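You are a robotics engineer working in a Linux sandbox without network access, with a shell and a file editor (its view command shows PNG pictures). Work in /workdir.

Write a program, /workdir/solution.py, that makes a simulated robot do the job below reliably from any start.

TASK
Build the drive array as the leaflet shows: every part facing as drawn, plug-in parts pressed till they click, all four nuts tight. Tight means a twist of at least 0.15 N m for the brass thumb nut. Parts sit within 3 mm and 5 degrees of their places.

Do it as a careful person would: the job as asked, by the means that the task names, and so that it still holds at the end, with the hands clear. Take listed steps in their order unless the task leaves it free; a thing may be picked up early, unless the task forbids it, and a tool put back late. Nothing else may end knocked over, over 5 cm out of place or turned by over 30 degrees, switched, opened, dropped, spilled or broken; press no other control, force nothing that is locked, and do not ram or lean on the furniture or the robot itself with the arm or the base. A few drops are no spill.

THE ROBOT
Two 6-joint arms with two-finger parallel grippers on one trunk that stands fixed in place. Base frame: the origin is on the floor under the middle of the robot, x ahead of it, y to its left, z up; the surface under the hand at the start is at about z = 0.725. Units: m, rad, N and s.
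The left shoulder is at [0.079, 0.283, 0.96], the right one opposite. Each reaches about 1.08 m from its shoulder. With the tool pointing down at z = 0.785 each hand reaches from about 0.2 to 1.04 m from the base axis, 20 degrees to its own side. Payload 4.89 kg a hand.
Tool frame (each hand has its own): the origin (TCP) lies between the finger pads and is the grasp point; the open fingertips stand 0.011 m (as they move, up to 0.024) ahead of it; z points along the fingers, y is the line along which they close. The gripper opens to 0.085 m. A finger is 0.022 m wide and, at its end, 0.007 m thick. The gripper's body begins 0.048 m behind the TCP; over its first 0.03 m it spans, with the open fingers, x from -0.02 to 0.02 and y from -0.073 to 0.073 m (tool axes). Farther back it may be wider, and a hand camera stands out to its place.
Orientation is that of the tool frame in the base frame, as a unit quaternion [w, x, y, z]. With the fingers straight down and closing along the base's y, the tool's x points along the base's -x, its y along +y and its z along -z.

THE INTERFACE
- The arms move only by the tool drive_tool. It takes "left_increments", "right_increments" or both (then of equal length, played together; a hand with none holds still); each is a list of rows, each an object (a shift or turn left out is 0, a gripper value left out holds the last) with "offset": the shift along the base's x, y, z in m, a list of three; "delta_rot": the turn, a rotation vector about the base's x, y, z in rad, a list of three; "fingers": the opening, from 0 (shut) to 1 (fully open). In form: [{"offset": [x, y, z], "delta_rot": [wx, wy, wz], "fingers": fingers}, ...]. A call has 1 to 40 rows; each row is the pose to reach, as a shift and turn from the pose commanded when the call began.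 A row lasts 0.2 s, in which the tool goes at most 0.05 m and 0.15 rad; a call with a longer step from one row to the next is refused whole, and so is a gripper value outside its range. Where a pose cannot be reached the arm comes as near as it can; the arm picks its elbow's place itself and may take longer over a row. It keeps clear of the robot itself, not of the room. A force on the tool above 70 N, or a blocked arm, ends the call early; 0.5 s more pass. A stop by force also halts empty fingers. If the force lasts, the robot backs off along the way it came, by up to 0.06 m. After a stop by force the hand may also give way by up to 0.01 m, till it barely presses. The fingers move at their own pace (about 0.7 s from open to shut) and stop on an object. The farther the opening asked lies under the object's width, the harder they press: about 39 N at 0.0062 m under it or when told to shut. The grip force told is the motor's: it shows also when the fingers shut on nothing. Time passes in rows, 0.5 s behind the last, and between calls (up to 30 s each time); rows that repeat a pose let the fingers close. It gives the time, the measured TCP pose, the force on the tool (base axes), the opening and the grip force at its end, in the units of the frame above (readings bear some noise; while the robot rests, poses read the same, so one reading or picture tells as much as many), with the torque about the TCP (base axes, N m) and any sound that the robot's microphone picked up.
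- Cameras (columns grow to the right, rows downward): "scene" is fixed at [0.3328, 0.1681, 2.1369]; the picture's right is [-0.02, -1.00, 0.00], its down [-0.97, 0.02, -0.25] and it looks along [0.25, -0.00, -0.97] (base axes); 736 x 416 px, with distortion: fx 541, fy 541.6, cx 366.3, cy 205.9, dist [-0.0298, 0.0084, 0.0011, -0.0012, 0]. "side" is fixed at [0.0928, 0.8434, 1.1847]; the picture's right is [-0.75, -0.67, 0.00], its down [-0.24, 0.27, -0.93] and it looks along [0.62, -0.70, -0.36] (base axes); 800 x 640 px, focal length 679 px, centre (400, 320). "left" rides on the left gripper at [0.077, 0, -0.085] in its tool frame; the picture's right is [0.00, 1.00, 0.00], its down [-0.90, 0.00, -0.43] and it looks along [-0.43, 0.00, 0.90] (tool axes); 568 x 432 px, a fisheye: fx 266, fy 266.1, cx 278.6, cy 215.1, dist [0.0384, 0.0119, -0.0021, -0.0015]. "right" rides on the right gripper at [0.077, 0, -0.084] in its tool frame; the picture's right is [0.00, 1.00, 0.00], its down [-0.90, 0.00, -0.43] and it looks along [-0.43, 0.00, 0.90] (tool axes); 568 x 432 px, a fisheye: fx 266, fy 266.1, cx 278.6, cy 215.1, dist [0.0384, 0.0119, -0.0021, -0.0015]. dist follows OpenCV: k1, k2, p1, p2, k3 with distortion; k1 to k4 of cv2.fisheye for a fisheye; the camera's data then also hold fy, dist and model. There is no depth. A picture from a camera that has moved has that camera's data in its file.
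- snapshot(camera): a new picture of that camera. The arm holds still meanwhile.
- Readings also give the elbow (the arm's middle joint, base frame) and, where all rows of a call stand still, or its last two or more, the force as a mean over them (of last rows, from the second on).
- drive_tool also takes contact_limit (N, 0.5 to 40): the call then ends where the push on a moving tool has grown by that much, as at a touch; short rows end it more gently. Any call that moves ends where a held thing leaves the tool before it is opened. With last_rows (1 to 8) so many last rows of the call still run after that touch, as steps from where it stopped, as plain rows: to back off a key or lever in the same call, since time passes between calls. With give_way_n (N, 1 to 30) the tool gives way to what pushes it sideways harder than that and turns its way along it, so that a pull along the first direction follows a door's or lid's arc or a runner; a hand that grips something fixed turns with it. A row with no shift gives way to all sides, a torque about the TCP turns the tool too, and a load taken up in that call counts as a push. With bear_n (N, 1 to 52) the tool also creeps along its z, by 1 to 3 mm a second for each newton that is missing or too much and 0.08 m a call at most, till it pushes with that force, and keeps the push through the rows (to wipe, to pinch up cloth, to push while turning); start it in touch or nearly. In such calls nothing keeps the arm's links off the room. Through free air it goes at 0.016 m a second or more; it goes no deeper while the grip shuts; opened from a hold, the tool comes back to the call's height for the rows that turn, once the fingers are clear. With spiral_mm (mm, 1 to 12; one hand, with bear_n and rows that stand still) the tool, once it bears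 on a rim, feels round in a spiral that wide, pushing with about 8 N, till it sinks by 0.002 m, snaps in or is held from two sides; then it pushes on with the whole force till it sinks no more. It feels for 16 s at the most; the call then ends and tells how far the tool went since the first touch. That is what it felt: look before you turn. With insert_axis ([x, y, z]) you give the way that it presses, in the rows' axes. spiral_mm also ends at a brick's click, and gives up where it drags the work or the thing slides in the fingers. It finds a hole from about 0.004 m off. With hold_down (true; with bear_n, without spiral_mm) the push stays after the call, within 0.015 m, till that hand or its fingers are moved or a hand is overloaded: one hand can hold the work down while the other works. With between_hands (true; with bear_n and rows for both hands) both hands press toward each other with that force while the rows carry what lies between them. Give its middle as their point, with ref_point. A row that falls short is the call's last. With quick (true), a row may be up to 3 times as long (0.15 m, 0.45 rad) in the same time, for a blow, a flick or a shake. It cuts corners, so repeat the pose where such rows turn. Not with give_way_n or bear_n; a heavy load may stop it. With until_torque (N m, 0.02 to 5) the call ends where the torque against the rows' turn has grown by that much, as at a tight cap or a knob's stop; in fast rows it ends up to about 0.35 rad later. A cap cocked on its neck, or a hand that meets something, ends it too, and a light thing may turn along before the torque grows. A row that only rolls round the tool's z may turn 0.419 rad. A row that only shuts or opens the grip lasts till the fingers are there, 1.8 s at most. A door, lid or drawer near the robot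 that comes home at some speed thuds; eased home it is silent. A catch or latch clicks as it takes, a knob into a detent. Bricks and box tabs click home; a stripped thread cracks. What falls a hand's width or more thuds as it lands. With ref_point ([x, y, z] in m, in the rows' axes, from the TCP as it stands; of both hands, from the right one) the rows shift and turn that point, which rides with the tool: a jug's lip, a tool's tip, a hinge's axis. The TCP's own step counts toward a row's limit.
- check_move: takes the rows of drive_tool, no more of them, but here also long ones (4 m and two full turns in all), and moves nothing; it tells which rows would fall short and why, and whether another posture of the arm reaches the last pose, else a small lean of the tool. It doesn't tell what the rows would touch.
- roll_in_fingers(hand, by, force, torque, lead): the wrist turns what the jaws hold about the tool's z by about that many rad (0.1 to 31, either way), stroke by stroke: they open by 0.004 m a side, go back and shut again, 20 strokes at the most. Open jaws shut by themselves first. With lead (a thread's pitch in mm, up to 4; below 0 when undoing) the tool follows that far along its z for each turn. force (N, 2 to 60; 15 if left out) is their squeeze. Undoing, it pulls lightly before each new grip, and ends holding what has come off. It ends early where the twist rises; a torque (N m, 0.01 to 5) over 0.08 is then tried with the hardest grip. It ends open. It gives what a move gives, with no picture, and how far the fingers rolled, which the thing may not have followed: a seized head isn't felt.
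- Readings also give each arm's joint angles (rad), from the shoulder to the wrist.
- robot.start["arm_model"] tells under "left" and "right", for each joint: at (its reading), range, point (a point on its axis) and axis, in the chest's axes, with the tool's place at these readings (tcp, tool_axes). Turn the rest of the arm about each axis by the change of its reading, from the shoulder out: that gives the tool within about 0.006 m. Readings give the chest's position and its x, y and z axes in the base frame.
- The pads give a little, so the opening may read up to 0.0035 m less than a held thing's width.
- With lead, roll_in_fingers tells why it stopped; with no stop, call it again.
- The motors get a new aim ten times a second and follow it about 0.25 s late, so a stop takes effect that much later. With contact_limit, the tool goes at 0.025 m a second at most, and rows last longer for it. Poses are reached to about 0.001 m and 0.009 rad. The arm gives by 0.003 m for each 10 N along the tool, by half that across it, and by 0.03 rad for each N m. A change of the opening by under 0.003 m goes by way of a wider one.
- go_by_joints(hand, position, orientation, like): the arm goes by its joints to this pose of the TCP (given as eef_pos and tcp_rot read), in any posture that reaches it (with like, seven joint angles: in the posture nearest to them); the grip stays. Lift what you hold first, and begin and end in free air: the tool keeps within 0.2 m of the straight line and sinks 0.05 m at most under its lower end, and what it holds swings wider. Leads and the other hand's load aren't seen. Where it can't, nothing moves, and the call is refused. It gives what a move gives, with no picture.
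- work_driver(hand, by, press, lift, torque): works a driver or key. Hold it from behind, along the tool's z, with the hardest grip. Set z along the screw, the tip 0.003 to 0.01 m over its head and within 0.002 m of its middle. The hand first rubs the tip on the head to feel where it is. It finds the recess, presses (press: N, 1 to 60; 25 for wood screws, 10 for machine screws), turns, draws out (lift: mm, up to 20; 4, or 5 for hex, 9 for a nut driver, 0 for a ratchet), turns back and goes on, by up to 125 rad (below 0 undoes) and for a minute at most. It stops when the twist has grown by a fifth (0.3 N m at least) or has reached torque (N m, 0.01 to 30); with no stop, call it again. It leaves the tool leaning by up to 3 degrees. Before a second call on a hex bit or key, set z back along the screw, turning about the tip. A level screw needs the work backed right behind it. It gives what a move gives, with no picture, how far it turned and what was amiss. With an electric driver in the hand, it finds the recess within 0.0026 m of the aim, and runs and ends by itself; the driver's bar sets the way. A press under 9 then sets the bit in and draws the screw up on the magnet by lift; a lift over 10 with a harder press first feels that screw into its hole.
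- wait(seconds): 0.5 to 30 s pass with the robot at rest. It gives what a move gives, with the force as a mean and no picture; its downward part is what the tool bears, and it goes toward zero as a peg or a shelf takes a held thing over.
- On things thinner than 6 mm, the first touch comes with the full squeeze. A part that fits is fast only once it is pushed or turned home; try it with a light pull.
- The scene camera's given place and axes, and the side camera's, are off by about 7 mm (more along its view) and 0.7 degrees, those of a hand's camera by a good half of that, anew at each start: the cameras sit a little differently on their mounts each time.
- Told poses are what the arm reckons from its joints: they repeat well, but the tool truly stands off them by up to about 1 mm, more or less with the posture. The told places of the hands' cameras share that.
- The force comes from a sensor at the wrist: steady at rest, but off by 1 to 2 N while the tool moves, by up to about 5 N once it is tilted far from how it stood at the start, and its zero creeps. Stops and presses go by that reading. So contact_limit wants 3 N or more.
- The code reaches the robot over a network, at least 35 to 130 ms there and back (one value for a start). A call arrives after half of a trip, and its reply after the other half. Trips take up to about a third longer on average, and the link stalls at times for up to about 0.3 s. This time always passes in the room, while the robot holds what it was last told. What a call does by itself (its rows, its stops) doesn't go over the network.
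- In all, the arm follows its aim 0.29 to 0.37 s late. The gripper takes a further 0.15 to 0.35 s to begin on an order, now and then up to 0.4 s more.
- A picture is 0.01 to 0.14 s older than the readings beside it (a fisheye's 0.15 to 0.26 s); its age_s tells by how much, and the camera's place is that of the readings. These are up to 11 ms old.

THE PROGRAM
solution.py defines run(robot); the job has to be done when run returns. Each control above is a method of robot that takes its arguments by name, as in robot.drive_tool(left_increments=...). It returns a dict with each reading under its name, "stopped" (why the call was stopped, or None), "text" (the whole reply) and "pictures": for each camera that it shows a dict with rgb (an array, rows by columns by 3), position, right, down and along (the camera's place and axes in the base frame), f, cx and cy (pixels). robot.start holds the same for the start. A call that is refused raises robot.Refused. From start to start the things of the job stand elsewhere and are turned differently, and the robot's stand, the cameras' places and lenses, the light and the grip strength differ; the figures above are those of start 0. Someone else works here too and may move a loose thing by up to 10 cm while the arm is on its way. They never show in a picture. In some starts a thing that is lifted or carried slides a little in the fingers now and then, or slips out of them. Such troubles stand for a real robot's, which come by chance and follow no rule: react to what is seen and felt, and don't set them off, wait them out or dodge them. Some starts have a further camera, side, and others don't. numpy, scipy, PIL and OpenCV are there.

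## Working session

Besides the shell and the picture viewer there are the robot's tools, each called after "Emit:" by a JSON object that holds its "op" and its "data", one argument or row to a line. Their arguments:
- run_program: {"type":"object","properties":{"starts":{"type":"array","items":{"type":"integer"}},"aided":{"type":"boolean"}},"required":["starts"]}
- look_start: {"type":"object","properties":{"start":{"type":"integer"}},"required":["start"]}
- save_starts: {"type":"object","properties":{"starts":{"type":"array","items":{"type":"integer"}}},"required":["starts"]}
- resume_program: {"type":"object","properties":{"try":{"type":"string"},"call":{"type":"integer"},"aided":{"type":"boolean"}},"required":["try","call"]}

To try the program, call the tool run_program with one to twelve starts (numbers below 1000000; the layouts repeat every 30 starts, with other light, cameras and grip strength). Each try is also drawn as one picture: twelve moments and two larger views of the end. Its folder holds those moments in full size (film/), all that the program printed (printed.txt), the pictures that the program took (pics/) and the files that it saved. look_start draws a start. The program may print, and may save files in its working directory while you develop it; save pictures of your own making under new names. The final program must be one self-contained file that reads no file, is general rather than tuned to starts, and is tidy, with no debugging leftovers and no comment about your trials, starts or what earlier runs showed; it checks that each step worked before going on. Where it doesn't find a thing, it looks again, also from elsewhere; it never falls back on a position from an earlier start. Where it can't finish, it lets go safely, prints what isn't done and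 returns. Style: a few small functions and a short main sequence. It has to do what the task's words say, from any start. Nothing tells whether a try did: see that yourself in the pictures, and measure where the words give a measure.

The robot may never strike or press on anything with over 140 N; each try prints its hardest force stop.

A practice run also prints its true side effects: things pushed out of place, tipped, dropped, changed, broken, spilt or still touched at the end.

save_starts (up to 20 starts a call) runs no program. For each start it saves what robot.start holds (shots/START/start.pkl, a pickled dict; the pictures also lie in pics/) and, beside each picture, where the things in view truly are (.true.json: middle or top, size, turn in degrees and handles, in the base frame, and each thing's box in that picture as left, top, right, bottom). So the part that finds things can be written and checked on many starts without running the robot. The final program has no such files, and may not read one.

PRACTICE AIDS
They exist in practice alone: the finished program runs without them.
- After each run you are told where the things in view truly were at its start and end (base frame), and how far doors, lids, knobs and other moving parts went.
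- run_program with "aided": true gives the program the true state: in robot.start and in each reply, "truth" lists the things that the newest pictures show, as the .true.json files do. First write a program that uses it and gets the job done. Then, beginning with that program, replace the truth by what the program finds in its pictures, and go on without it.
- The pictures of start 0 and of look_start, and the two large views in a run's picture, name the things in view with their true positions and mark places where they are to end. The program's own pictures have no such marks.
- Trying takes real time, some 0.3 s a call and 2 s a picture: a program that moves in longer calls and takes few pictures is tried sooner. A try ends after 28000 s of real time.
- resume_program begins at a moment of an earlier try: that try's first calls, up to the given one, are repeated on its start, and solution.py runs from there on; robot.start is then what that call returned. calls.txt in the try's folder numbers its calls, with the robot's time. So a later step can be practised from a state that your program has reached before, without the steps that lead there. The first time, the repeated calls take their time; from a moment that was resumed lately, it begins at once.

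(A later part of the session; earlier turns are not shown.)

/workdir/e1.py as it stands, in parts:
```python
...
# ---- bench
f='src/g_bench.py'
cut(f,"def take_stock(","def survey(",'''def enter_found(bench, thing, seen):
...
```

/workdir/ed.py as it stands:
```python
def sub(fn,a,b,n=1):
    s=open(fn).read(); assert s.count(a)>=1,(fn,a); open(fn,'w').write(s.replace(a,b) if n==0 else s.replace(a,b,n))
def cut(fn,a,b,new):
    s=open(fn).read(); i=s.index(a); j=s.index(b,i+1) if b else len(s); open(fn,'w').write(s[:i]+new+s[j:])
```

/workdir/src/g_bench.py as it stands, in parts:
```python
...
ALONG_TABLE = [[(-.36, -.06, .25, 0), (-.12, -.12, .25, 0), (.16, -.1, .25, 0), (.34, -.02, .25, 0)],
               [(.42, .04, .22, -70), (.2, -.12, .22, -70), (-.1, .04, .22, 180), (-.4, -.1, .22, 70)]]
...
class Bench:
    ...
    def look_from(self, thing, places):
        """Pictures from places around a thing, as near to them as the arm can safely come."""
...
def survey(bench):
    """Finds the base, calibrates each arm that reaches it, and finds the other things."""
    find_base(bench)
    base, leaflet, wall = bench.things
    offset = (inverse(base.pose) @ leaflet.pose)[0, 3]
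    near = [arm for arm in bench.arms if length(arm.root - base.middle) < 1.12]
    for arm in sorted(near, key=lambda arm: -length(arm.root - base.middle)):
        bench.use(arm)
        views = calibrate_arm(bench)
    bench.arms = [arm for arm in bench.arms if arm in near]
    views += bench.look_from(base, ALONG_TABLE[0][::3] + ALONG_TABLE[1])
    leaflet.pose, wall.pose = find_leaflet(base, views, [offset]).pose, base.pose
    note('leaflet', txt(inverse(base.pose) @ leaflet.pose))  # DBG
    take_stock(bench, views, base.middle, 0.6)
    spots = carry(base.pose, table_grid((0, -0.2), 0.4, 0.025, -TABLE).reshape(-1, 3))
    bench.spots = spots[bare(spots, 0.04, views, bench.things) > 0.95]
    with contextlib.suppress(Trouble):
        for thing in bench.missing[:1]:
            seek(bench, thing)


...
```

View /workdir/v/a.png

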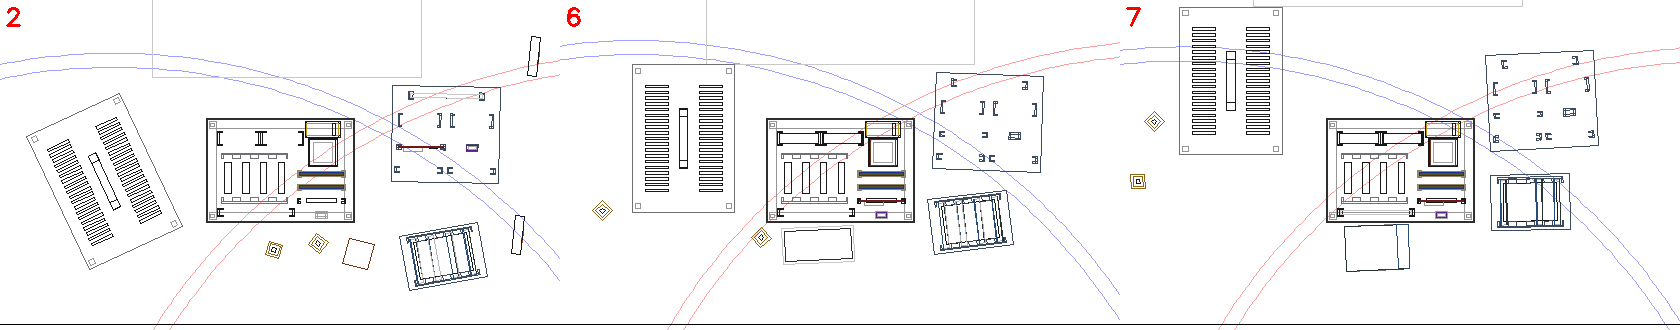

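```bash
cd /workdir; python - <<'EOF'
from ed import *
sub('src/g_bench.py',"""    bench.arms = [arm for arm in bench.arms if arm in near]
    views += bench.look_from(base, ALONG_TABLE[0][::3] + ALONG_TABLE[1])
""","""    views += bench.look_from(base, ALONG_TABLE[0][::3] + ALONG_TABLE[1])
    bench.arms = [arm for arm in bench.arms if arm in near]
""")
EOF
./build.sh; rm -rf src_015; cp -r src src_015; mkdir -p bg; cp *.py bg/; ln -sfn ../shots bg/shots; ln -sfn ../runs bg/runs
export OMP_NUM_THREADS=1 OPENBLAS_NUM_THREADS=1
cd bg; (while pgrep -f t10.py >/dev/null; do sleep 5; done; python fk2.py 8 90 > /tmp/f1.txt 2>&1 & python fk2.py 90 170 > /tmp/f2.txt 2>&1; wait) > /dev/null 2>&1 &
```

```text
(no output)
```

Emit:
{"op": "run_program", "data": {
  "starts": [201,203,205,206,207,209,180,183,184,185,186,192]
}}

```text
start 201: the program ran to its end; ended at 4140 s after 790 calls; force stops 0; side effects: none; picture: runs/015_start201/film.png
truly, at the start (base frame, m): cooling fan middle [0.933, -0.207, 0.755], turned -23.0 degrees; cooling fan middle [0.705, -0.234, 0.755], turned -94.0 degrees; dust filter middle [0.879, -0.079, 0.761], turned -95.0 degrees; top plate middle [0.799, 0.466, 0.739], turned -168.0 degrees; backup battery middle [0.633, 0.185, 0.735], turned -63.0 degrees; memory module middle [0.767, -0.027, 0.748], turned -95.0 degrees; memory module middle [0.76, -0.109, 0.748], turned -95.0 degrees; copper heat sink middle [0.704, 0.32, 0.737], turned -27.0 degrees; boot stick middle [0.796, -0.113, 0.753], turned -95.0 degrees; controller card middle [0.801, -0.033, 0.76], turned -95.0 degrees; array drive middle [0.663, 0.044, 0.783], turned -86.0 degrees; array drive middle [0.665, 0.016, 0.783], turned -86.0 degrees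; array drive middle [0.667, -0.012, 0.783], turned -86.0 degrees; array drive middle [0.669, -0.04, 0.783], turned -86.0 degrees; brass thumb nut middle [0.624, 0.258, 0.732], turned 33.0 degrees; brass thumb nut middle [0.626, 0.361, 0.732], turned -17.0 degrees
truly, at the end (base frame, m): cooling fan middle [0.845, 0.156, 0.779], turned -90.0 degrees; cooling fan middle [0.846, 0.224, 0.779], turned -90.0 degrees; dust filter middle [0.73, 0.197, 0.777], turned -90.0 degrees; top plate middle [0.796, 0.159, 0.875], turned 90.0 degrees; backup battery middle [0.859, 0.092, 0.759], turned -90.0 degrees; memory module middle [0.769, 0.095, 0.766], turned -90.0 degrees; memory module middle [0.79, 0.095, 0.766], turned -90.0 degrees; copper heat sink middle [0.823, 0.093, 0.763], turned 90.0 degrees; boot stick middle [0.726, 0.095, 0.77], turned -91.0 degrees; controller card middle [0.744, 0.095, 0.778], turned -90.0 degrees; array drive middle [0.784, 0.241, 0.803], turned -90.0 degrees; array drive middle [0.784, 0.213, 0.803], turned -90.0 degrees; array drive middle [0.783, 0.185, 0.803], turned -90.0 degrees; array drive middle [0.783, 0.157, 0.803], turned -90.0 degrees; brass thumb nut middle [0.624, 0.258, 0.732], turned 33.0 degrees; brass thumb nut middle [0.867, 0.264, 0.871], turned 33.0 degrees
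Trouble: the nut slipped out of the fingers.
Trouble: the fingers missed the nut.
Trouble: the nut cannot be brought to its seat.
Trouble: the fingers missed the nut.
Trouble: the nut cannot be brought to its seat.
Trouble: the nut cannot be brought to its seat.
Trouble: the nut cannot be brought to its seat.
Trouble: the nut cannot be brought to its seat.
Trouble: the nut cannot be brought to its seat.
Trouble: the nut cannot be brought to its seat.
Not fitted: nut, nut
cpu 1031.929626613

start 203: the program ran to its end; ended at 2092 s after 519 calls; force stops 0; side effects: none; picture: runs/015_start203/film.png
truly, at the start (base frame, m): cooling fan middle [0.999, -0.196, 0.755], turned -175.0 degrees; cooling fan middle [0.703, -0.175, 0.755], turned -21.0 degrees; dust filter middle [0.9, -0.024, 0.761], turned -91.0 degrees; top plate middle [0.825, 0.445, 0.739], turned 0.0 degrees; backup battery middle [0.669, 0.184, 0.735], turned 148.0 degrees; memory module middle [0.785, 0.02, 0.748], turned -91.0 degrees; memory module middle [0.783, -0.062, 0.748], turned -91.0 degrees; copper heat sink middle [0.652, 0.361, 0.737], turned -165.0 degrees; boot stick middle [0.819, -0.064, 0.753], turned -91.0 degrees; controller card middle [0.818, 0.016, 0.76], turned -91.0 degrees; array drive middle [0.674, 0.043, 0.783], turned -98.0 degrees; array drive middle [0.67, 0.015, 0.783], turned -98.0 degrees; array drive middle [0.666, -0.012, 0.783], turned -98.0 degrees; array drive middle [0.662, -0.04, 0.783], turned -98.0 degrees; brass thumb nut middle [0.643, 0.493, 0.732], turned -157.0 degrees; brass thumb nut middle [0.68, 0.292, 0.732], turned 6.0 degrees
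truly, at the end (base frame, m): cooling fan middle [0.865, 0.196, 0.779], turned -90.0 degrees; cooling fan middle [0.865, 0.265, 0.779], turned -90.0 degrees; dust filter middle [0.749, 0.237, 0.777], turned -90.0 degrees; top plate middle [0.816, 0.2, 0.875], turned -90.0 degrees; backup battery middle [0.879, 0.133, 0.759], turned -90.0 degrees; memory module middle [0.81, 0.136, 0.766], turned -90.0 degrees; memory module middle [0.789, 0.136, 0.766], turned -90.0 degrees; copper heat sink middle [0.843, 0.134, 0.763], turned 90.0 degrees; boot stick middle [0.746, 0.136, 0.771], turned -90.0 degrees; controller card middle [0.765, 0.136, 0.778], turned -90.0 degrees; array drive middle [0.803, 0.282, 0.803], turned -90.0 degrees; array drive middle [0.803, 0.254, 0.803], turned -90.0 degrees; array drive middle [0.803, 0.226, 0.803], turned -90.0 degrees; array drive middle [0.803, 0.198, 0.803], turned -90.0 degrees; brass thumb nut middle [0.886, 0.305, 0.871], turned 170.0 degrees; brass thumb nut middle [0.744, 0.306, 0.871], turned 170.0 degrees
Trouble: the nut slipped out of the fingers.
Trouble: the nut slipped out of the fingers.
Trouble: the nut slipped out of the fingers.
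cpu 461.13408482299997

start 205: the program ran to its end; ended at 2644 s after 699 calls; force stops 0; side effects: none; picture: runs/015_start205/film.png
truly, at the start (base frame, m): cooling fan middle [0.694, -0.211, 0.755], turned -6.0 degrees; cooling fan middle [0.973, -0.236, 0.755], turned -6.0 degrees; dust filter middle [0.911, -0.099, 0.761], turned -91.0 degrees; top plate middle [0.778, 0.435, 0.739], turned 25.0 degrees; backup battery middle [0.609, 0.34, 0.735], turned 75.0 degrees; memory module middle [0.796, -0.056, 0.748], turned -91.0 degrees; memory module middle [0.794, -0.137, 0.748], turned -91.0 degrees; copper heat sink middle [0.615, 0.119, 0.737], turned -18.0 degrees; boot stick middle [0.83, -0.139, 0.753], turned -91.0 degrees; controller card middle [0.829, -0.059, 0.76], turned -91.0 degrees; array drive middle [0.654, -0.053, 0.783], turned -80.0 degrees; array drive middle [0.659, -0.081, 0.783], turned -80.0 degrees; array drive middle [0.663, -0.108, 0.783], turned -80.0 degrees; array drive middle [0.668, -0.136, 0.783], turned -80.0 degrees; brass thumb nut middle [0.681, 0.101, 0.732], turned 53.0 degrees; brass thumb nut middle [0.671, 0.17, 0.732], turned 74.0 degrees
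truly, at the end (base frame, m): cooling fan middle [0.845, 0.224, 0.779], turned -91.0 degrees; cooling fan middle [0.845, 0.156, 0.779], turned -90.0 degrees; dust filter middle [0.729, 0.197, 0.777], turned -90.0 degrees; top plate middle [0.778, 0.435, 0.739], turned 25.0 degrees; backup battery middle [0.859, 0.092, 0.759], turned -91.0 degrees; memory module middle [0.79, 0.094, 0.766], turned -90.0 degrees; memory module middle [0.769, 0.095, 0.766], turned -90.0 degrees; copper heat sink middle [0.823, 0.092, 0.763], turned 90.0 degrees; boot stick middle [0.726, 0.095, 0.77], turned -90.0 degrees; controller card middle [0.744, 0.095, 0.778], turned -90.0 degrees; array drive middle [0.783, 0.241, 0.803], turned -90.0 degrees; array drive middle [0.783, 0.213, 0.803], turned -90.0 degrees; array drive middle [0.783, 0.185, 0.803], turned -90.0 degrees; array drive middle [0.668, -0.136, 0.783], turned -80.0 degrees; brass thumb nut middle [0.681, 0.101, 0.732], turned 53.0 degrees; brass thumb nut middle [0.671, 0.17, 0.732], turned 74.0 degrees
Trouble: the controller card slipped out of the fingers.
solution.py:1692: UserWarning: Gimbal lock detected. Setting third angle to zero since it is not possible to uniquely determine all angles.
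  if not any(ease(bench, *source, seated) for source in found):
Trouble: the drive slipped out of the fingers.
Trouble: the drive is not found.
Trouble: the drive is not found.
Trouble: the drive was not where it had been.
Trouble: the drive is not found.
Trouble: the drive was not where it had been.
Trouble: the drive is not found.
Trouble: the drive is not found.
Trouble: the drive is not found.
Trouble: the drive is not found.
Not fitted: drive, drive, top plate, nut, nut, nut, nut
cpu 6351.184216191999

start 206: the program ran to its end; ended at 2628 s after 490 calls; force stops 0; side effects: none; picture: runs/015_start206/film.png
truly, at the start (base frame, m): cooling fan middle [0.629, 0.107, 0.755], turned -143.0 degrees; cooling fan middle [0.633, -0.241, 0.755], turned 33.0 degrees; dust filter middle [0.909, -0.088, 0.761], turned -89.0 degrees; top plate middle [0.807, 0.385, 0.739], turned -7.0 degrees; backup battery middle [0.69, 0.184, 0.735], turned -96.0 degrees; memory module middle [0.793, -0.049, 0.748], turned -89.0 degrees; memory module middle [0.794, -0.131, 0.748], turned -89.0 degrees; copper heat sink middle [0.629, 0.226, 0.737], turned 8.0 degrees; boot stick middle [0.83, -0.131, 0.753], turned -89.0 degrees; controller card middle [0.827, -0.052, 0.76], turned -89.0 degrees; array drive middle [0.706, -0.068, 0.783], turned -91.0 degrees; array drive middle [0.705, -0.096, 0.783], turned -91.0 degrees; array drive middle [0.705, -0.124, 0.783], turned -91.0 degrees; array drive middle [0.705, -0.152, 0.783], turned -91.0 degrees; brass thumb nut middle [0.621, 0.493, 0.732], turned -118.0 degrees; brass thumb nut middle [0.607, 0.335, 0.732], turned 34.0 degrees
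truly, at the end (base frame, m): cooling fan middle [0.845, 0.155, 0.779], turned -91.0 degrees; cooling fan middle [0.845, 0.224, 0.779], turned -90.0 degrees; dust filter middle [0.73, 0.196, 0.777], turned -90.0 degrees; top plate middle [0.796, 0.158, 0.875], turned 90.0 degrees; backup battery middle [0.859, 0.092, 0.759], turned -90.0 degrees; memory module middle [0.79, 0.094, 0.766], turned -90.0 degrees; memory module middle [0.769, 0.094, 0.766], turned -90.0 degrees; copper heat sink middle [0.823, 0.092, 0.763], turned -90.0 degrees; boot stick middle [0.726, 0.095, 0.77], turned -90.0 degrees; controller card middle [0.744, 0.095, 0.778], turned -90.0 degrees; array drive middle [0.784, 0.24, 0.803], turned -90.0 degrees; array drive middle [0.783, 0.212, 0.803], turned -90.0 degrees; array drive middle [0.783, 0.184, 0.803], turned -90.0 degrees; array drive middle [0.783, 0.156, 0.803], turned -90.0 degrees; brass thumb nut middle [0.724, 0.053, 0.871], turned 74.0 degrees; brass thumb nut middle [0.866, 0.052, 0.871], turned -159.0 degrees
Trouble: the fingers missed the nut.
cpu 356.184048024

start 207: the program ran to its end; ended at 3134 s after 797 calls; force stops 0; side effects: arr nut on the floor; picture: runs/015_start207/film.png
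truly, at the start (base frame, m): cooling fan middle [0.768, -0.227, 0.755], turned -56.0 degrees; cooling fan middle [0.652, 0.04, 0.755], turned 22.0 degrees; dust filter middle [0.9, -0.1, 0.761], turned -90.0 degrees; top plate middle [0.802, 0.396, 0.739], turned 179.0 degrees; backup battery middle [0.703, -0.201, 0.735], turned -118.0 degrees; memory module middle [0.784, -0.059, 0.748], turned -90.0 degrees; memory module middle [0.784, -0.141, 0.748], turned -90.0 degrees; copper heat sink middle [0.632, 0.434, 0.737], turned 46.0 degrees; boot stick middle [0.82, -0.142, 0.753], turned -90.0 degrees; controller card middle [0.818, -0.062, 0.76], turned -90.0 degrees; array drive middle [0.648, -0.046, 0.783], turned -95.0 degrees; array drive middle [0.646, -0.074, 0.783], turned -95.0 degrees; array drive middle [0.643, -0.102, 0.783], turned -95.0 degrees; array drive middle [0.641, -0.13, 0.783], turned -95.0 degrees; brass thumb nut middle [0.611, 0.358, 0.732], turned 175.0 degrees; brass thumb nut middle [0.67, 0.197, 0.732], turned 43.0 degrees
truly, at the end (base frame, m): cooling fan middle [0.846, 0.156, 0.779], turned -90.0 degrees; cooling fan middle [0.846, 0.224, 0.779], turned -90.0 degrees; dust filter middle [0.73, 0.197, 0.777], turned -91.0 degrees; top plate middle [0.796, 0.158, 0.875], turned 90.0 degrees; backup battery middle [0.859, 0.093, 0.759], turned -90.0 degrees; memory module middle [0.79, 0.095, 0.766], turned -90.0 degrees; memory module middle [0.769, 0.095, 0.766], turned -90.0 degrees; copper heat sink middle [0.823, 0.093, 0.763], turned -90.0 degrees; boot stick middle [0.726, 0.095, 0.77], turned -91.0 degrees; controller card middle [0.745, 0.095, 0.778], turned -90.0 degrees; array drive middle [0.784, 0.241, 0.803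], turned -90.0 degrees; array drive middle [0.784, 0.213, 0.803], turned -90.0 degrees; array drive middle [0.784, 0.185, 0.803], turned -91.0 degrees; array drive middle [0.784, 0.157, 0.803], turned -90.0 degrees; brass thumb nut middle [0.867, 0.265, 0.871], turned 123.0 degrees; brass thumb nut middle [0.67, 0.197, 0.732], turned 43.0 degrees
Trouble: the battery slipped out of the fingers.
Trouble: the battery needs another grip.
Trouble: the battery slipped out of the fingers.
Trouble: the nut slipped out of the fingers.
Trouble: the nut was not where it had been.
Trouble: the nut was not where it had been.
Trouble: the nut is not found.
Trouble: the nut is not found.
Trouble: the nut is not found.
Trouble: the nut was not where it had been.
Trouble: the nut is not found.
Trouble: the nut was not where it had been.
Trouble: the nut is not found.
Not fitted: nut, nut
cpu 4613.727986758

start 209: the program ran to its end; ended at 2008 s after 506 calls; force stops 0; side effects: none; picture: runs/015_start209/film.png
truly, at the start (base frame, m): cooling fan middle [0.647, -0.03, 0.755], turned 90.0 degrees; cooling fan middle [0.873, -0.36, 0.755], turned 116.0 degrees; dust filter middle [0.905, -0.17, 0.761], turned -90.0 degrees; top plate middle [0.825, 0.295, 0.739], turned 0.0 degrees; backup battery middle [0.654, -0.32, 0.735], turned 129.0 degrees; memory module middle [0.789, -0.129, 0.748], turned -90.0 degrees; memory module middle [0.789, -0.211, 0.748], turned -90.0 degrees; copper heat sink middle [0.625, 0.192, 0.737], turned 40.0 degrees; boot stick middle [0.825, -0.212, 0.753], turned -90.0 degrees; controller card middle [0.822, -0.132, 0.76], turned -90.0 degrees; array drive middle [0.665, -0.124, 0.783], turned -80.0 degrees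; array drive middle [0.67, -0.151, 0.783], turned -80.0 degrees; array drive middle [0.675, -0.179, 0.783], turned -80.0 degrees; array drive middle [0.68, -0.206, 0.783], turned -80.0 degrees; brass thumb nut middle [0.667, 0.336, 0.732], turned 77.0 degrees; brass thumb nut middle [0.659, 0.265, 0.732], turned -42.0 degrees
truly, at the end (base frame, m): cooling fan middle [0.845, 0.117, 0.779], turned -90.0 degrees; cooling fan middle [0.845, 0.048, 0.779], turned -90.0 degrees; dust filter middle [0.73, 0.088, 0.777], turned -90.0 degrees; top plate middle [0.796, 0.051, 0.875], turned -90.0 degrees; backup battery middle [0.859, -0.015, 0.759], turned -90.0 degrees; memory module middle [0.79, -0.013, 0.766], turned -90.0 degrees; memory module middle [0.769, -0.013, 0.766], turned -90.0 degrees; copper heat sink middle [0.823, -0.015, 0.763], turned -90.0 degrees; boot stick middle [0.726, -0.013, 0.77], turned -89.0 degrees; controller card middle [0.745, -0.013, 0.778], turned -90.0 degrees; array drive middle [0.783, 0.133, 0.803], turned -90.0 degrees; array drive middle [0.783, 0.105, 0.803], turned -90.0 degrees; array drive middle [0.783, 0.077, 0.803], turned -90.0 degrees; array drive middle [0.783, 0.049, 0.803], turned -90.0 degrees; brass thumb nut middle [0.866, -0.055, 0.871], turned -85.0 degrees; brass thumb nut middle [0.866, 0.157, 0.871], turned 58.0 degrees
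Trouble: the fan needs another grip.
Trouble: the nut slipped out of the fingers.
cpu 425.780496011

start 180: the program ran to its end; ended at 1921 s after 476 calls; force stops 0; side effects: none; picture: runs/015_start180/film.png
truly, at the start (base frame, m): cooling fan middle [0.64, -0.174, 0.755], turned -168.0 degrees; cooling fan middle [0.996, -0.143, 0.755], turned 102.0 degrees; dust filter middle [0.9, -0.1, 0.761], turned -90.0 degrees; top plate middle [0.785, 0.382, 0.739], turned -6.0 degrees; backup battery middle [0.62, 0.064, 0.735], turned -170.0 degrees; memory module middle [0.784, -0.059, 0.748], turned -90.0 degrees; memory module middle [0.784, -0.141, 0.748], turned -90.0 degrees; copper heat sink middle [0.673, 0.122, 0.737], turned 135.0 degrees; boot stick middle [0.82, -0.142, 0.753], turned -90.0 degrees; controller card middle [0.818, -0.062, 0.76], turned -90.0 degrees; array drive middle [0.695, -0.02, 0.783], turned -92.0 degrees; array drive middle [0.694, -0.048, 0.783], turned -92.0 degrees; array drive middle [0.693, -0.076, 0.783], turned -92.0 degrees; array drive middle [0.692, -0.104, 0.783], turned -92.0 degrees; brass thumb nut middle [0.612, 0.26, 0.732], turned 173.0 degrees; brass thumb nut middle [0.618, 0.301, 0.732], turned -83.0 degrees
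truly, at the end (base frame, m): cooling fan middle [0.845, 0.217, 0.779], turned -89.0 degrees; cooling fan middle [0.845, 0.148, 0.779], turned -90.0 degrees; dust filter middle [0.729, 0.189, 0.777], turned -90.0 degrees; top plate middle [0.795, 0.151, 0.875], turned -89.0 degrees; backup battery middle [0.86, 0.085, 0.759], turned -90.0 degrees; memory module middle [0.77, 0.086, 0.766], turned -90.0 degrees; memory module middle [0.791, 0.087, 0.766], turned -90.0 degrees; copper heat sink middle [0.824, 0.085, 0.763], turned 90.0 degrees; boot stick middle [0.727, 0.086, 0.77], turned -90.0 degrees; controller card middle [0.746, 0.086, 0.778], turned -90.0 degrees; array drive middle [0.783, 0.233, 0.803], turned -90.0 degrees; array drive middle [0.783, 0.205, 0.803], turned -90.0 degrees; array drive middle [0.784, 0.177, 0.803], turned -89.0 degrees; array drive middle [0.784, 0.149, 0.803], turned -90.0 degrees; brass thumb nut middle [0.867, 0.045, 0.871], turned -170.0 degrees; brass thumb nut middle [0.725, 0.044, 0.871], turned 87.0 degrees
Trouble: the nut slipped out of the fingers.
Trouble: the nut was not where it had been.
cpu 393.78446269700004

start 183: the program ran to its end; ended at 2903 s after 681 calls; force stops 0; side effects: none; picture: runs/015_start183/film.png
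truly, at the start (base frame, m): cooling fan middle [0.875, -0.003, 0.755], turned 7.0 degrees; cooling fan middle [0.951, -0.136, 0.755], turned -104.0 degrees; dust filter middle [0.9, -0.1, 0.761], turned -90.0 degrees; top plate middle [0.758, 0.458, 0.739], turned -92.0 degrees; backup battery middle [0.671, 0.233, 0.735], turned 50.0 degrees; memory module middle [0.784, -0.059, 0.748], turned -90.0 degrees; memory module middle [0.784, -0.141, 0.748], turned -90.0 degrees; copper heat sink middle [0.625, 0.127, 0.737], turned 170.0 degrees; boot stick middle [0.82, -0.142, 0.753], turned -90.0 degrees; controller card middle [0.818, -0.062, 0.76], turned -90.0 degrees; array drive middle [0.694, -0.1, 0.783], turned -107.0 degrees; array drive middle [0.686, -0.127, 0.783], turned -107.0 degrees; array drive middle [0.677, -0.154, 0.783], turned -107.0 degrees; array drive middle [0.669, -0.181, 0.783], turned -107.0 degrees; brass thumb nut middle [0.702, 0.291, 0.732], turned 123.0 degrees; brass thumb nut middle [0.695, 0.129, 0.732], turned -41.0 degrees
truly, at the end (base frame, m): cooling fan middle [0.856, 0.239, 0.779], turned -92.0 degrees; cooling fan middle [0.854, 0.171, 0.779], turned -92.0 degrees; dust filter middle [0.616, 0.2, 0.781], turned -90.0 degrees; top plate middle [0.758, 0.458, 0.739], turned -92.0 degrees; backup battery middle [0.866, 0.107, 0.759], turned -92.0 degrees; memory module middle [0.797, 0.111, 0.766], turned -92.0 degrees; memory module middle [0.776, 0.112, 0.766], turned -92.0 degrees; copper heat sink middle [0.83, 0.108, 0.763], turned 88.0 degrees; boot stick middle [0.733, 0.113, 0.769], turned -92.0 degrees; controller card middle [0.752, 0.113, 0.778], turned -92.0 degrees; array drive middle [0.694, -0.1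, 0.783], turned -107.0 degrees; array drive middle [0.686, -0.127, 0.783], turned -107.0 degrees; array drive middle [0.677, -0.154, 0.783], turned -107.0 degrees; array drive middle [0.669, -0.181, 0.783], turned -107.0 degrees; brass thumb nut middle [0.702, 0.291, 0.732], turned 123.0 degrees; brass thumb nut middle [0.695, 0.129, 0.732], turned -41.0 degrees
Trouble: the dust filter does not go home.
solution.py:1692: UserWarning: Gimbal lock detected. Setting third angle to zero since it is not possible to uniquely determine all angles.
  if not any(ease(bench, *source, seated) for source in found):
solution.py:1846: UserWarning: Gimbal lock detected. Setting third angle to zero since it is not possible to uniquely determine all angles.
  print(f'#{SPY[0].n if SPY else 0}',*map(f,a),file=NOTES[0] if NOTES else None,flush=True)
Trouble: the dust filter was not where it had been.
Trouble: the fingers missed the dust filter.
Trouble: the dust filter was not where it had been.
Trouble: the dust filter cannot be brought to its seat.
Trouble: the dust filter was not where it had been.
Trouble: the dust filter was not where it had been.
Trouble: the dust filter was not where it had been.
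Trouble: the dust filter was not where it had been.
Trouble: the fingers missed the dust filter.
Not fitted: dust filter, drive, drive, drive, drive, top plate, nut, nut, nut, nut
cpu 2602.8793638640004

start 184: the program ran to its end; ended at 1833 s after 488 calls; force stops 0; side effects: none; picture: runs/015_start184/film.png
truly, at the start (base frame, m): cooling fan middle [0.428, -0.797, 0.755], turned 29.0 degrees; cooling fan middle [0.503, -0.886, 0.755], turned -126.0 degrees; dust filter middle [0.601, -0.742, 0.761], turned -135.0 degrees; top plate middle [0.902, -0.301, 0.739], turned -151.0 degrees; backup battery middle [0.558, -0.47, 0.735], turned 9.0 degrees; memory module middle [0.548, -0.631, 0.748], turned -135.0 degrees; memory module middle [0.49, -0.689, 0.748], turned -135.0 degrees; copper heat sink middle [0.595, -0.363, 0.737], turned 21.0 degrees; boot stick middle [0.515, -0.716, 0.753], turned -135.0 degrees; controller card middle [0.57, -0.657, 0.76], turned -135.0 degrees; array drive middle [0.464, -0.542, 0.783], turned -116.0 degrees; array drive middle [0.452, -0.567, 0.783], turned -116.0 degrees; array drive middle [0.44, -0.592, 0.783], turned -116.0 degrees; array drive middle [0.427, -0.617, 0.783], turned -116.0 degrees; brass thumb nut middle [0.714, -0.264, 0.732], turned -50.0 degrees; brass thumb nut middle [0.789, -0.196, 0.732], turned -17.0 degrees
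truly, at the end (base frame, m): cooling fan middle [0.751, -0.543, 0.779], turned -135.0 degrees; cooling fan middle [0.799, -0.494, 0.779], turned -135.0 degrees; dust filter middle [0.698, -0.433, 0.777], turned -135.0 degrees; top plate middle [0.718, -0.506, 0.875], turned -135.0 degrees; backup battery middle [0.716, -0.598, 0.759], turned -135.0 degrees; memory module middle [0.669, -0.548, 0.766], turned -135.0 degrees; memory module middle [0.654, -0.533, 0.766], turned -135.0 degrees; copper heat sink middle [0.691, -0.572, 0.763], turned -135.0 degrees; boot stick middle [0.623, -0.502, 0.771], turned -135.0 degrees; controller card middle [0.635, -0.512, 0.779], turned -124.0 degrees; array drive middle [0.767, -0.439, 0.803], turned -135.0 degrees; array drive middle [0.747, -0.459, 0.803], turned -135.0 degrees; array drive middle [0.727, -0.479, 0.803], turned -135.0 degrees; array drive middle [0.708, -0.499, 0.803], turned -135.0 degrees; brass thumb nut middle [0.693, -0.631, 0.871], turned 134.0 degrees; brass thumb nut middle [0.843, -0.481, 0.871], turned -114.0 degrees
Trouble: the battery does not go home.
Trouble: the battery does not go home.
Trouble: the nut was not where it had been.
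Trouble: the nut slipped out of the fingers.
cpu 367.890590175

start 185: the program ran to its end; ended at 2813 s after 537 calls; force stops 0; side effects: none; picture: runs/015_start185/film.png
truly, at the start (base frame, m): cooling fan middle [0.919, -0.271, 0.755], turned -7.0 degrees; cooling fan middle [1.04, -0.271, 0.755], turned 94.0 degrees; dust filter middle [0.993, -0.143, 0.761], turned -95.0 degrees; top plate middle [0.977, 0.453, 0.739], turned 15.0 degrees; backup battery middle [0.785, 0.037, 0.735], turned -19.0 degrees; memory module middle [0.881, -0.091, 0.748], turned -95.0 degrees; memory module middle [0.873, -0.172, 0.748], turned -95.0 degrees; copper heat sink middle [0.927, 0.291, 0.737], turned 161.0 degrees; boot stick middle [0.909, -0.177, 0.753], turned -95.0 degrees; controller card middle [0.914, -0.097, 0.76], turned -95.0 degrees; array drive middle [0.734, -0.113, 0.783], turned -79.0 degrees; array drive middle [0.739, -0.141, 0.783], turned -79.0 degrees; array drive middle [0.744, -0.168, 0.783], turned -79.0 degrees; array drive middle [0.749, -0.196, 0.783], turned -79.0 degrees; brass thumb nut middle [0.793, 0.283, 0.732], turned 73.0 degrees; brass thumb nut middle [0.762, 0.167, 0.732], turned 176.0 degrees
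truly, at the end (base frame, m): cooling fan middle [0.834, 0.149, 0.779], turned -89.0 degrees; cooling fan middle [0.835, 0.08, 0.779], turned -89.0 degrees; dust filter middle [0.718, 0.119, 0.777], turned -89.0 degrees; top plate middle [0.785, 0.083, 0.875], turned -89.0 degrees; backup battery middle [0.849, 0.017, 0.759], turned -89.0 degrees; memory module middle [0.781, 0.018, 0.766], turned -89.0 degrees; memory module middle [0.76, 0.018, 0.766], turned -89.0 degrees; copper heat sink middle [0.813, 0.016, 0.763], turned -89.0 degrees; boot stick middle [0.716, 0.017, 0.769], turned -88.0 degrees; controller card middle [0.734, 0.018, 0.778], turned -89.0 degrees; array drive middle [0.772, 0.164, 0.803], turned -89.0 degrees; array drive middle [0.772, 0.136, 0.803], turned -89.0 degrees; array drive middle [0.772, 0.108, 0.803], turned -89.0 degrees; array drive middle [0.773, 0.08, 0.803], turned -89.0 degrees; brass thumb nut middle [0.854, 0.189, 0.871], turned -23.0 degrees; brass thumb nut middle [0.857, -0.023, 0.871], turned 134.0 degrees
Trouble: the nut slipped out of the fingers.
Trouble: the heat sink was not where it had been.
cpu 385.018038694

start 186: the program ran to its end; ended at 1770 s after 453 calls; force stops 0; side effects: none; picture: runs/015_start186/film.png
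truly, at the start (base frame, m): cooling fan middle [0.921, -0.271, 0.755], turned 92.0 degrees; cooling fan middle [0.721, -0.287, 0.755], turned -174.0 degrees; dust filter middle [0.95, -0.132, 0.761], turned -92.0 degrees; top plate middle [0.867, 0.34, 0.739], turned -6.0 degrees; backup battery middle [0.699, 0.026, 0.735], turned -3.0 degrees; memory module middle [0.836, -0.087, 0.748], turned -92.0 degrees; memory module middle [0.833, -0.169, 0.748], turned -92.0 degrees; copper heat sink middle [0.688, 0.339, 0.737], turned -129.0 degrees; boot stick middle [0.869, -0.171, 0.753], turned -92.0 degrees; controller card middle [0.869, -0.091, 0.76], turned -92.0 degrees; array drive middle [0.739, -0.056, 0.783], turned -89.0 degrees; array drive middle [0.74, -0.084, 0.783], turned -89.0 degrees; array drive middle [0.74, -0.112, 0.783], turned -89.0 degrees; array drive middle [0.74, -0.14, 0.783], turned -89.0 degrees; brass thumb nut middle [0.834, 0.481, 0.732], turned -112.0 degrees; brass thumb nut middle [0.761, 0.502, 0.732], turned 60.0 degrees
truly, at the end (base frame, m): cooling fan middle [0.835, 0.193, 0.779], turned -91.0 degrees; cooling fan middle [0.834, 0.125, 0.779], turned -91.0 degrees; dust filter middle [0.719, 0.167, 0.777], turned -90.0 degrees; top plate middle [0.784, 0.129, 0.875], turned -91.0 degrees; backup battery middle [0.847, 0.062, 0.759], turned -91.0 degrees; memory module middle [0.757, 0.065, 0.766], turned -91.0 degrees; memory module middle [0.779, 0.064, 0.766], turned -91.0 degrees; copper heat sink middle [0.811, 0.062, 0.763], turned -91.0 degrees; boot stick middle [0.714, 0.065, 0.769], turned -90.0 degrees; controller card middle [0.733, 0.065, 0.778], turned -91.0 degrees; array drive middle [0.773, 0.21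, 0.803], turned -90.0 degrees; array drive middle [0.773, 0.182, 0.803], turned -91.0 degrees; array drive middle [0.772, 0.154, 0.803], turned -91.0 degrees; array drive middle [0.772, 0.126, 0.803], turned -91.0 degrees; brass thumb nut middle [0.856, 0.233, 0.871], turned -143.0 degrees; brass thumb nut middle [0.712, 0.023, 0.871], turned -95.0 degrees
cpu 338.684712439

start 192: the program ran to its end; ended at 2429 s after 438 calls; force stops 0; side effects: none; picture: runs/015_start192/film.png
truly, at the start (base frame, m): cooling fan middle [0.866, -0.111, 0.763], turned -102.0 degrees; cooling fan middle [0.734, -0.005, 0.755], turned 176.0 degrees; dust filter middle [0.895, -0.158, 0.761], turned -102.0 degrees; top plate middle [0.806, 0.473, 0.739], turned 74.0 degrees; backup battery middle [0.622, 0.016, 0.735], turned -11.0 degrees; memory module middle [0.791, -0.093, 0.748], turned -102.0 degrees; memory module middle [0.773, -0.173, 0.748], turned -102.0 degrees; copper heat sink middle [0.669, 0.143, 0.737], turned 56.0 degrees; boot stick middle [0.808, -0.181, 0.753], turned -102.0 degrees; controller card middle [0.823, -0.103, 0.76], turned -102.0 degrees; array drive middle [0.651, -0.092, 0.783], turned -72.0 degrees; array drive middle [0.66, -0.119, 0.783], turned -72.0 degrees; array drive middle [0.668, -0.145, 0.783], turned -72.0 degrees; array drive middle [0.677, -0.172, 0.783], turned -72.0 degrees; brass thumb nut middle [0.653, 0.521, 0.732], turned 164.0 degrees; brass thumb nut middle [0.627, 0.417, 0.732], turned -176.0 degrees
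truly, at the end (base frame, m): cooling fan middle [0.844, 0.156, 0.779], turned -91.0 degrees; cooling fan middle [0.844, 0.224, 0.779], turned -90.0 degrees; dust filter middle [0.728, 0.197, 0.777], turned -90.0 degrees; top plate middle [0.794, 0.159, 0.875], turned -91.0 degrees; backup battery middle [0.857, 0.092, 0.759], turned -90.0 degrees; memory module middle [0.789, 0.095, 0.766], turned -90.0 degrees; memory module middle [0.767, 0.095, 0.766], turned -91.0 degrees; copper heat sink middle [0.821, 0.093, 0.763], turned -91.0 degrees; boot stick middle [0.724, 0.095, 0.77], turned -90.0 degrees; controller card middle [0.743, 0.095, 0.778], turned -91.0 degrees; array drive middle [0.783, 0.241, 0.803], turned -90.0 degrees; array drive middle [0.782, 0.213, 0.803], turned -91.0 degrees; array drive middle [0.782, 0.185, 0.803], turned -90.0 degrees; array drive middle [0.782, 0.157, 0.803], turned -90.0 degrees; brass thumb nut middle [0.866, 0.264, 0.871], turned -169.0 degrees; brass thumb nut middle [0.722, 0.054, 0.871], turned -65.0 degrees
cpu 462.77866384600003
```

```bash
cd /workdir; cat lg.py | head -30; grep -n "Trouble" -B12 -A3 runs/015_start184/notes.txt | grep -v "in hand" | cut -c1-230 | head -90
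```

```text
import re,sys,glob,numpy as np
def num(s): return np.array(s.replace('-',' -').replace('e -','e-').split(),float)
for d in sorted(glob.glob(f'runs/{sys.argv[1]}*')):
    f=d+'/notes.txt' if glob.glob(d+'/notes.txt') else d+'/printed.txt'
    print('\n'+d[5:],end=': ')
    for l in open(f):
        if m:=re.search(r"===== \('(\w+).*\) (\w)\w+ tilt (\S+) width (\S+)",l): print(f" | {m[1][:3]}{m[2].upper()}{abs(float(m[3])) or ''}",end='')
        elif m:=re.search(r'in hand.* true \[([^]]*)\] (\S+)(?: tilt (\S+))?',l):
            v=num(m[1])
            if 2.6<np.linalg.norm(v)<30 or (m[3] and float(m[3])>1 and np.linalg.norm(v)<30): print(f' H{v}T{m[3]}',end='')
        elif m:=re.search(r'^#\d+ +(touch|spiral|press|poke) rel \[([^]]*)\]',l): print(f" {m[1][0]}{num(m[2])[2]:.0f}{'*' if 'snap' in l else ''}",end='')
        elif m:=re.search(r'^#\d+ +rolled rel \[([^]]*)\]',l): print(f" r{num(m[1])[2]:.0f}{'*' if 'asked for' in l else ''}",end='')
        elif m:=re.search(r'seated.* true \[([^]]*)\] (\S+)',l):
            v=num(m[1])
            if 2.6<np.linalg.norm(v)<30: print(f' S{v}',end='')
        elif m:=re.match(r'#(\d+) (slide|relay|clear) (\w+)',l): print(f' <{m[2]} {m[3]}>',end='')
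        elif m:=re.match(r'(?:#(\d+) )?Trouble: (.*)',l): print(f' !{m[1] or ""}({m[2].replace("the ","")[:70]})',end='')
        elif 'thud' in l and '!!' in l: print(' THUD'+l.split()[0],end='')
        elif re.match(r'\w*Error|Not done|.*Refused',l): print(' '+l.strip()[:150],end='')
16-#34 locate battery [ 556.9 -471.1 725. ][9.1 0. 0. ] 85,86 0.79 by [-0.5 0.6 0. ][-0.8 0.  0. ]
17-#36 locate battery [ 556.8 -471.  725. ][9.2 0. 0. ] 81,88 0.69 by [-0.1 0.1 0. ][0.1 0. 0. ]
18-#38   shut [ 548.8 -472.3 760.9][  8.8  -0.2 -179.9] F [ 0.3 -0.5  1.3] open 18.0 grip 21.0 
19-#42 locate base [ 717.3 -506.2 725. ][-135.1  0.   0. ] 74,55 0.55 by [-0.2 0.1 0. ][-0.2 0.  0. ]
21-#45 locate base [ 717.4 -506.  725. ][-135.  0.  0.] 69,58 0.48 by [-0.2 -0.1 0. ][0.1 0. 0. ]
23-#46   over rel [ 0.  0.2 19. ][ 0. -0.4 -0. ] F [-0.3 -0.3  0.8] open 18.0 grip 21.0 
24-#47   touch rel [-0. -0.3 8.3][0. 0.3 0.1] F [ 0.7 -0.1  0.8] open 18.0 grip 21.0 CONTACT6
25-#48 !! drive_tool the right tool went since the first touch: [0.0017, 0.0014, -0.0065] | stopped in row 3 (right hand): it sank and bears again, or is held from two sides; the commanded pose is now the measured one
26-#48   spiral rel [-0.6 -0.2 1.8][-0.4 -2.8 0.2] F [ 0.  -0.6  1.8] open 18.0 grip 21.0 the right tool went since the first touch: [0.0017, 0.0014, -0.0065] | stopped in row 3 (right hand): it sank and bears again, or is held fr
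27-#52   poke rel [0.  0.  3.5] [0.2 3.4 5.4] 
28:#53 Trouble: the battery does not go home
29-#62 guess battery [ 715.1 -598.1 749. ][-134.9  0.   0. ] 64,76 0.5584409357267125
30-#62 found battery [ 716. -598. 749.][-135.  0.  0.]  
31-#64   poke rel [0.  0.  3.5] [1.5 3.1 3.6] 
32:#65 Trouble: the battery does not go home
33-#74 guess battery [ 715.6 -598.6 749. ][-134.4  0.   0. ] 76,76 0.6606908843435276
34-#74 found battery [ 716. -598. 749.][-135.  0.  0.]  
35-#74 ===== ('battery', 66.1, 64.1, 24) right tilt 0 width 0.018000000000000002 0.029 0.029 0.38
--
256-#405 locate nut [ 632.2 -428.1 725.1][15. 0. 0.] 100,79 0.89 by [0.6 0.2 0. ][0. 0. 0.]
257-#407 locate nut [ 632. -428.3 725.1][15. 0. 0.] 92,78 0.8 by [-0.2 -0.1 0. ][0. 0. 0.]
258-#409   shut [ 625.4 -421.4 754.5][ 135.  22.7 -179.9] F [1.5 0.7 0.4] open 21.2 grip 20.9 
259-#411   over rel [ 0.4 -0.5 39.8][-0.1 -0.2 0.1] F [0.5 0.8 0.4] open 21.2 grip 20.6 
260-#412   touch rel [-0.2 0.2 0. ][-0.1 -0.2 0.1] F [ 0.1  1.2 -0.2] open 21.2 grip 21.6 CONTACT16
261-#414 found nut [ 593.3 -382.5 725.1][45. 0. 0.]  
262-#414 ===== ('nut', -106, -71, 139) right tilt 0 width 0.022 0.039999999999999994 0.039999999999999994 0.09
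263-#416 locate nut [ 593.1 -381.5 725.1][45. 0. 0.] 100,80 0.9 by [0.7 0.9 0. ][0. 0. 0.]
264-#418 locate nut [ 593.1 -382.4 725.1][45. 0. 0.] 89,79 0.76 by [-0.7 -0.7 0. ][0. 0. 0.]
265-#420   shut [ 593.1 -382.6 753.3][-105.1  0. -179.8] F [-0.4 -0.3  0.9] open 0.0 grip 16.0 
266-#429 locate nut [ 598.6 -393.4 725.1][45. 0. 0.] 2,2 0.0 by [ -3.8 -11.6  0. ][0. 0. 0.]
267-#438 found nut [ 669.1 -329.  725.1][20.6 0.  0. ]  
268:#438 Trouble: the nut was not where it had been
269-#439 ===== ('nut', -106, -71, 139) right tilt 0 width 0.022 0.039999999999999994 0.039999999999999994 0.09
270-#441 locate nut [ 668.7 -328.3 725.1][20.6 0.  0. ] 73,40 0.47 by [-0.1 0.8 0. ][-0. 0. 0.]
271-#443 locate nut [ 668.7 -328.8 725.1][20.6 0.  0. ] 85,58 0.7 by [-0.2 -0.5 0. ][-0. 0. 0.]
272-#445   shut [ 669.2 -329.1 754. ][ 5.06e+01 -1.00e-01 1.80e+02] F [-0.1 -0.1  1.1] open 22.0 grip 20.9 
273-#448 locate base [ 717.6 -507.1 725. ][-135.1  0.   0. ] 78,74 0.67 by [0.9 0.7 0. ][-0.2 0.  0. ]
275-#450 locate base [ 717.3 -507.2 725. ][-135.  0.  0.] 77,75 0.69 by [ 0.2 -0.1 0. ][0. 0. 0.]
277-#451   over rel [ 1.  0.5 20.6][-0.  0.  0.4] F [ 0.  -0.1  0.3] open 22.0 grip 20.7 
278-#452   touch rel [ 0.2 -1.6 6.2][ 0.1 -0. -0.4] F [-0.3  1.1 -2.2] open 22.0 grip 20.3 CONTACT7
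279-#453 !! roll_in_fingers heard: thud | fingers rolled: 2.443 | strokes: 2 | stopped: the grip shut on nothing
280:#453 Trouble: the nut slipped out of the fingers
281-#461 guess nut [ 742.8 -384.8 864. ][-136.5  0.   0. ] 15,0 0.00696316135273874
282-#461 found nut [ 786.4 -330.1 725.1][170.  0.  0.]  
283-#461 ===== ('nut', -106, -71, 139) right tilt 0 width 0.022 0.039999999999999994 0.039999999999999994 0.09
```

```bash
cd /workdir; grep -A16 "controller" runs/015_start184/notes.txt | cut -c1-330 | head -20; cat /tmp/f1.txt /tmp/f2.txt | awk '{print}' | grep -c " ok "; cat /tmp/f1.txt /tmp/f2.txt | grep -v " ok " | cut -c1-200
```

```text
#176 ===== ('controller card', 64, -47.3, 26) right tilt 0.2 width 0.0016 0.0196 0.0126 0.37
#178 locate tray [ 558. -702.3 725. ][-134.9  0.   0. ] 74,87 0.69 by [1.7 0.8 0. ][0.3 0. 0. ]
#180 locate tray [ 558.3 -701.7 725. ][-134.7  0.   0. ] 61,85 0.53 by [-0.7 -0.1 0. ][0.1 0. 0. ]
#182   shut [ 560.5 -671.2 799.1][-134.9 -11.5 -179.9] F [ 0.9 -1.5  1.3] open 1.6 grip 14.7 
#185 locate base [ 717.3 -505.8 725. ][-134.9  0.   0. ] 74,64 0.59 by [ 0. -0.3 0. ][-0. 0. 0.]
#185    in hand [0.6 0. 0.5][-0.  0.2 0. ] 0.76 
#187 locate base [ 717.5 -505.7 725. ][-134.9  0.   0. ] 67,62 0.49 by [-0.2 0.1 0. ][0. 0. 0.]
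#187    in hand [-0.5 0.  5.9][-0.  4.3 0. ] 0.81 
#188   over rel [ 0.2 -0.2 34.9][ 0. -0.1 -0.1] F [ 1.1 -0.5 -0.1] open 1.6 grip 14.8 
#189   touch rel [-0.6 1. 15.9][-0.4 0.3 0.4] F [ 0.7 -1.5  1.1] open 1.6 grip 14.3 CONTACT9
#190 !! drive_tool the right tool went since the first touch: [-0.0026, -0.0021, -0.0135] | stopped in row 3 (right hand): it sank and bears again, or is held from two sides; the commanded pose is now the measured one
#190   spiral rel [0.2 0.8 1.6][-0.6 3.3 0.5] F [ 0.4 -0.1  1.4] open 1.6 grip 14.5 the right tool went since the first touch: [-0.0026, -0.0021, -0.0135] | stopped in row 3 (right hand): it sank and bears again, or is held from two sides; the commanded pose is now the measured one
#194   poke rel [  0.    0.  -11.4] [ 2.8 -1.   2.9] 
#196    seated [-0.4 1.  0.3][ 0.2 -0.1 0. ] 0.16 0.38 
#196 ===== ('fan', -65, 50, 24) right tilt 0 width 0.015 0.033 0.026 0.21
#204 locate fan [ 502.5 -886.7 725. ][-126.3  -0.  -0. ] 96,88 0.94 by [-0.8 -0.4 -0. ][-1.2 0. -0. ]
#206 locate fan [ 502.4 -886.6 725. ][-126.3  0.   0. ] 96,90 0.9 by [-0. -0.1 0. ][0.1 0. 0. ]
132
8 L21 boot s r2 gap8 FAIL [] 32 137s [] {'the boot stick cannot be brought to its seat'}
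9 L12 nut r3 gap100 FAIL [] 32 11s [] {'the nut cannot be brought to its seat'}
11 L4 memory r2 gap5 FAIL ['relay', 'relay', 'relay', 'relay', 'relay'] 95 17s [] {'the memory module cannot be brought to its seat'}
25 L15 memory r1 gap3 FAIL [] 28 175s [] {'the memory module cannot be brought to its seat'}
30 L3 heat s r5 gap5 FAIL [] 28 23s [] {'the heat sink cannot be brought to its seat'}
41 L19 nut r3 gap39 FAIL [] 28 35s [] {'the nut cannot be brought to its seat'}
53 L22 batter r5 gap96 FAIL [] 34 53s [] {'the battery cannot be brought to its seat'}
54 L9 heat s r5 gap27 FAIL [] 34 59s [] {'the heat sink cannot be brought to its seat'}
58 L15 boot s r1 gap13 FAIL [] 28 72s [] {'the boot stick cannot be brought to its seat'}
63 L13 dust f r1 gap18 FAIL [] 29 50s [] {'the dust filter cannot be brought to its seat'}
70 L19 contro r5 gap12 FAIL [] 32 18s [] {'the controller card cannot be brought to its seat'}
72 L28 drive r4 gap5 FAIL [] 34 41s [] {'the drive cannot be brought to its seat'}
74 L5 nut r2 gap23 FAIL ['relay', 'relay', 'relay', 'relay', 'relay'] 99 70s [] {'the nut cannot be brought to its seat'}
75 L19 heat s r5 gap4 FAIL [] 32 24s [] {'the heat sink cannot be brought to its seat'}
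87 L18 dust f r2 gap3 FAIL [] 28 45s [] {'the dust filter cannot be brought to its seat'}
96 L24 drive r4 gap11 FAIL [] 29 83s [] {'the drive cannot be brought to its seat'}
101 L9 nut r3 gap13 FAIL [] 32 40s [] {'the nut cannot be brought to its seat'}
109 L16 dust f r1 gap3 FAIL [] 27 37s [] {'the dust filter cannot be brought to its seat'}
110 L17 nut r3 gap54 FAIL [] 32 58s [] {'the nut cannot be brought to its seat'}
112 L5 memory r1 gap1 FAIL [] 32 86s [] {'the memory module cannot be brought to its seat'}
113 L8 memory r2 gap2 FAIL [] 32 87s [] {'the memory module cannot be brought to its seat'}
114 L4 drive r4 gap2 FAIL ['relay', 'relay', 'relay', 'relay', 'relay'] 87 13s [] {'the drive cannot be brought to its seat'}
118 L11 nut r3 gap22 FAIL [] 34 57s [] {'the nut cannot be brought to its seat'}
135 L14 dust f r1 gap8 FAIL [] 32 51s [] {'the dust filter cannot be brought to its seat'}
136 L29 memory r2 gap3 FAIL [] 29 130s [] {'the memory module cannot be brought to its seat'}
138 L19 dust f r1 gap8 FAIL [] 32 31s [] {'the dust filter cannot be brought to its seat'}
152 L20 heat s r5 gap56 FAIL [] 32 24s [] {'the heat sink cannot be brought to its seat'}
158 L12 nut r3 gap39 FAIL [] 28 45s [] {'the nut cannot be brought to its seat'}
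160 L1 dust f r2 gap1 FAIL [] 28 64s [] {'the dust filter cannot be brought to its seat'}
167 L23 memory r2 gap1 FAIL [] 34 43s [] {'the memory module cannot be brought to its seat'}
```

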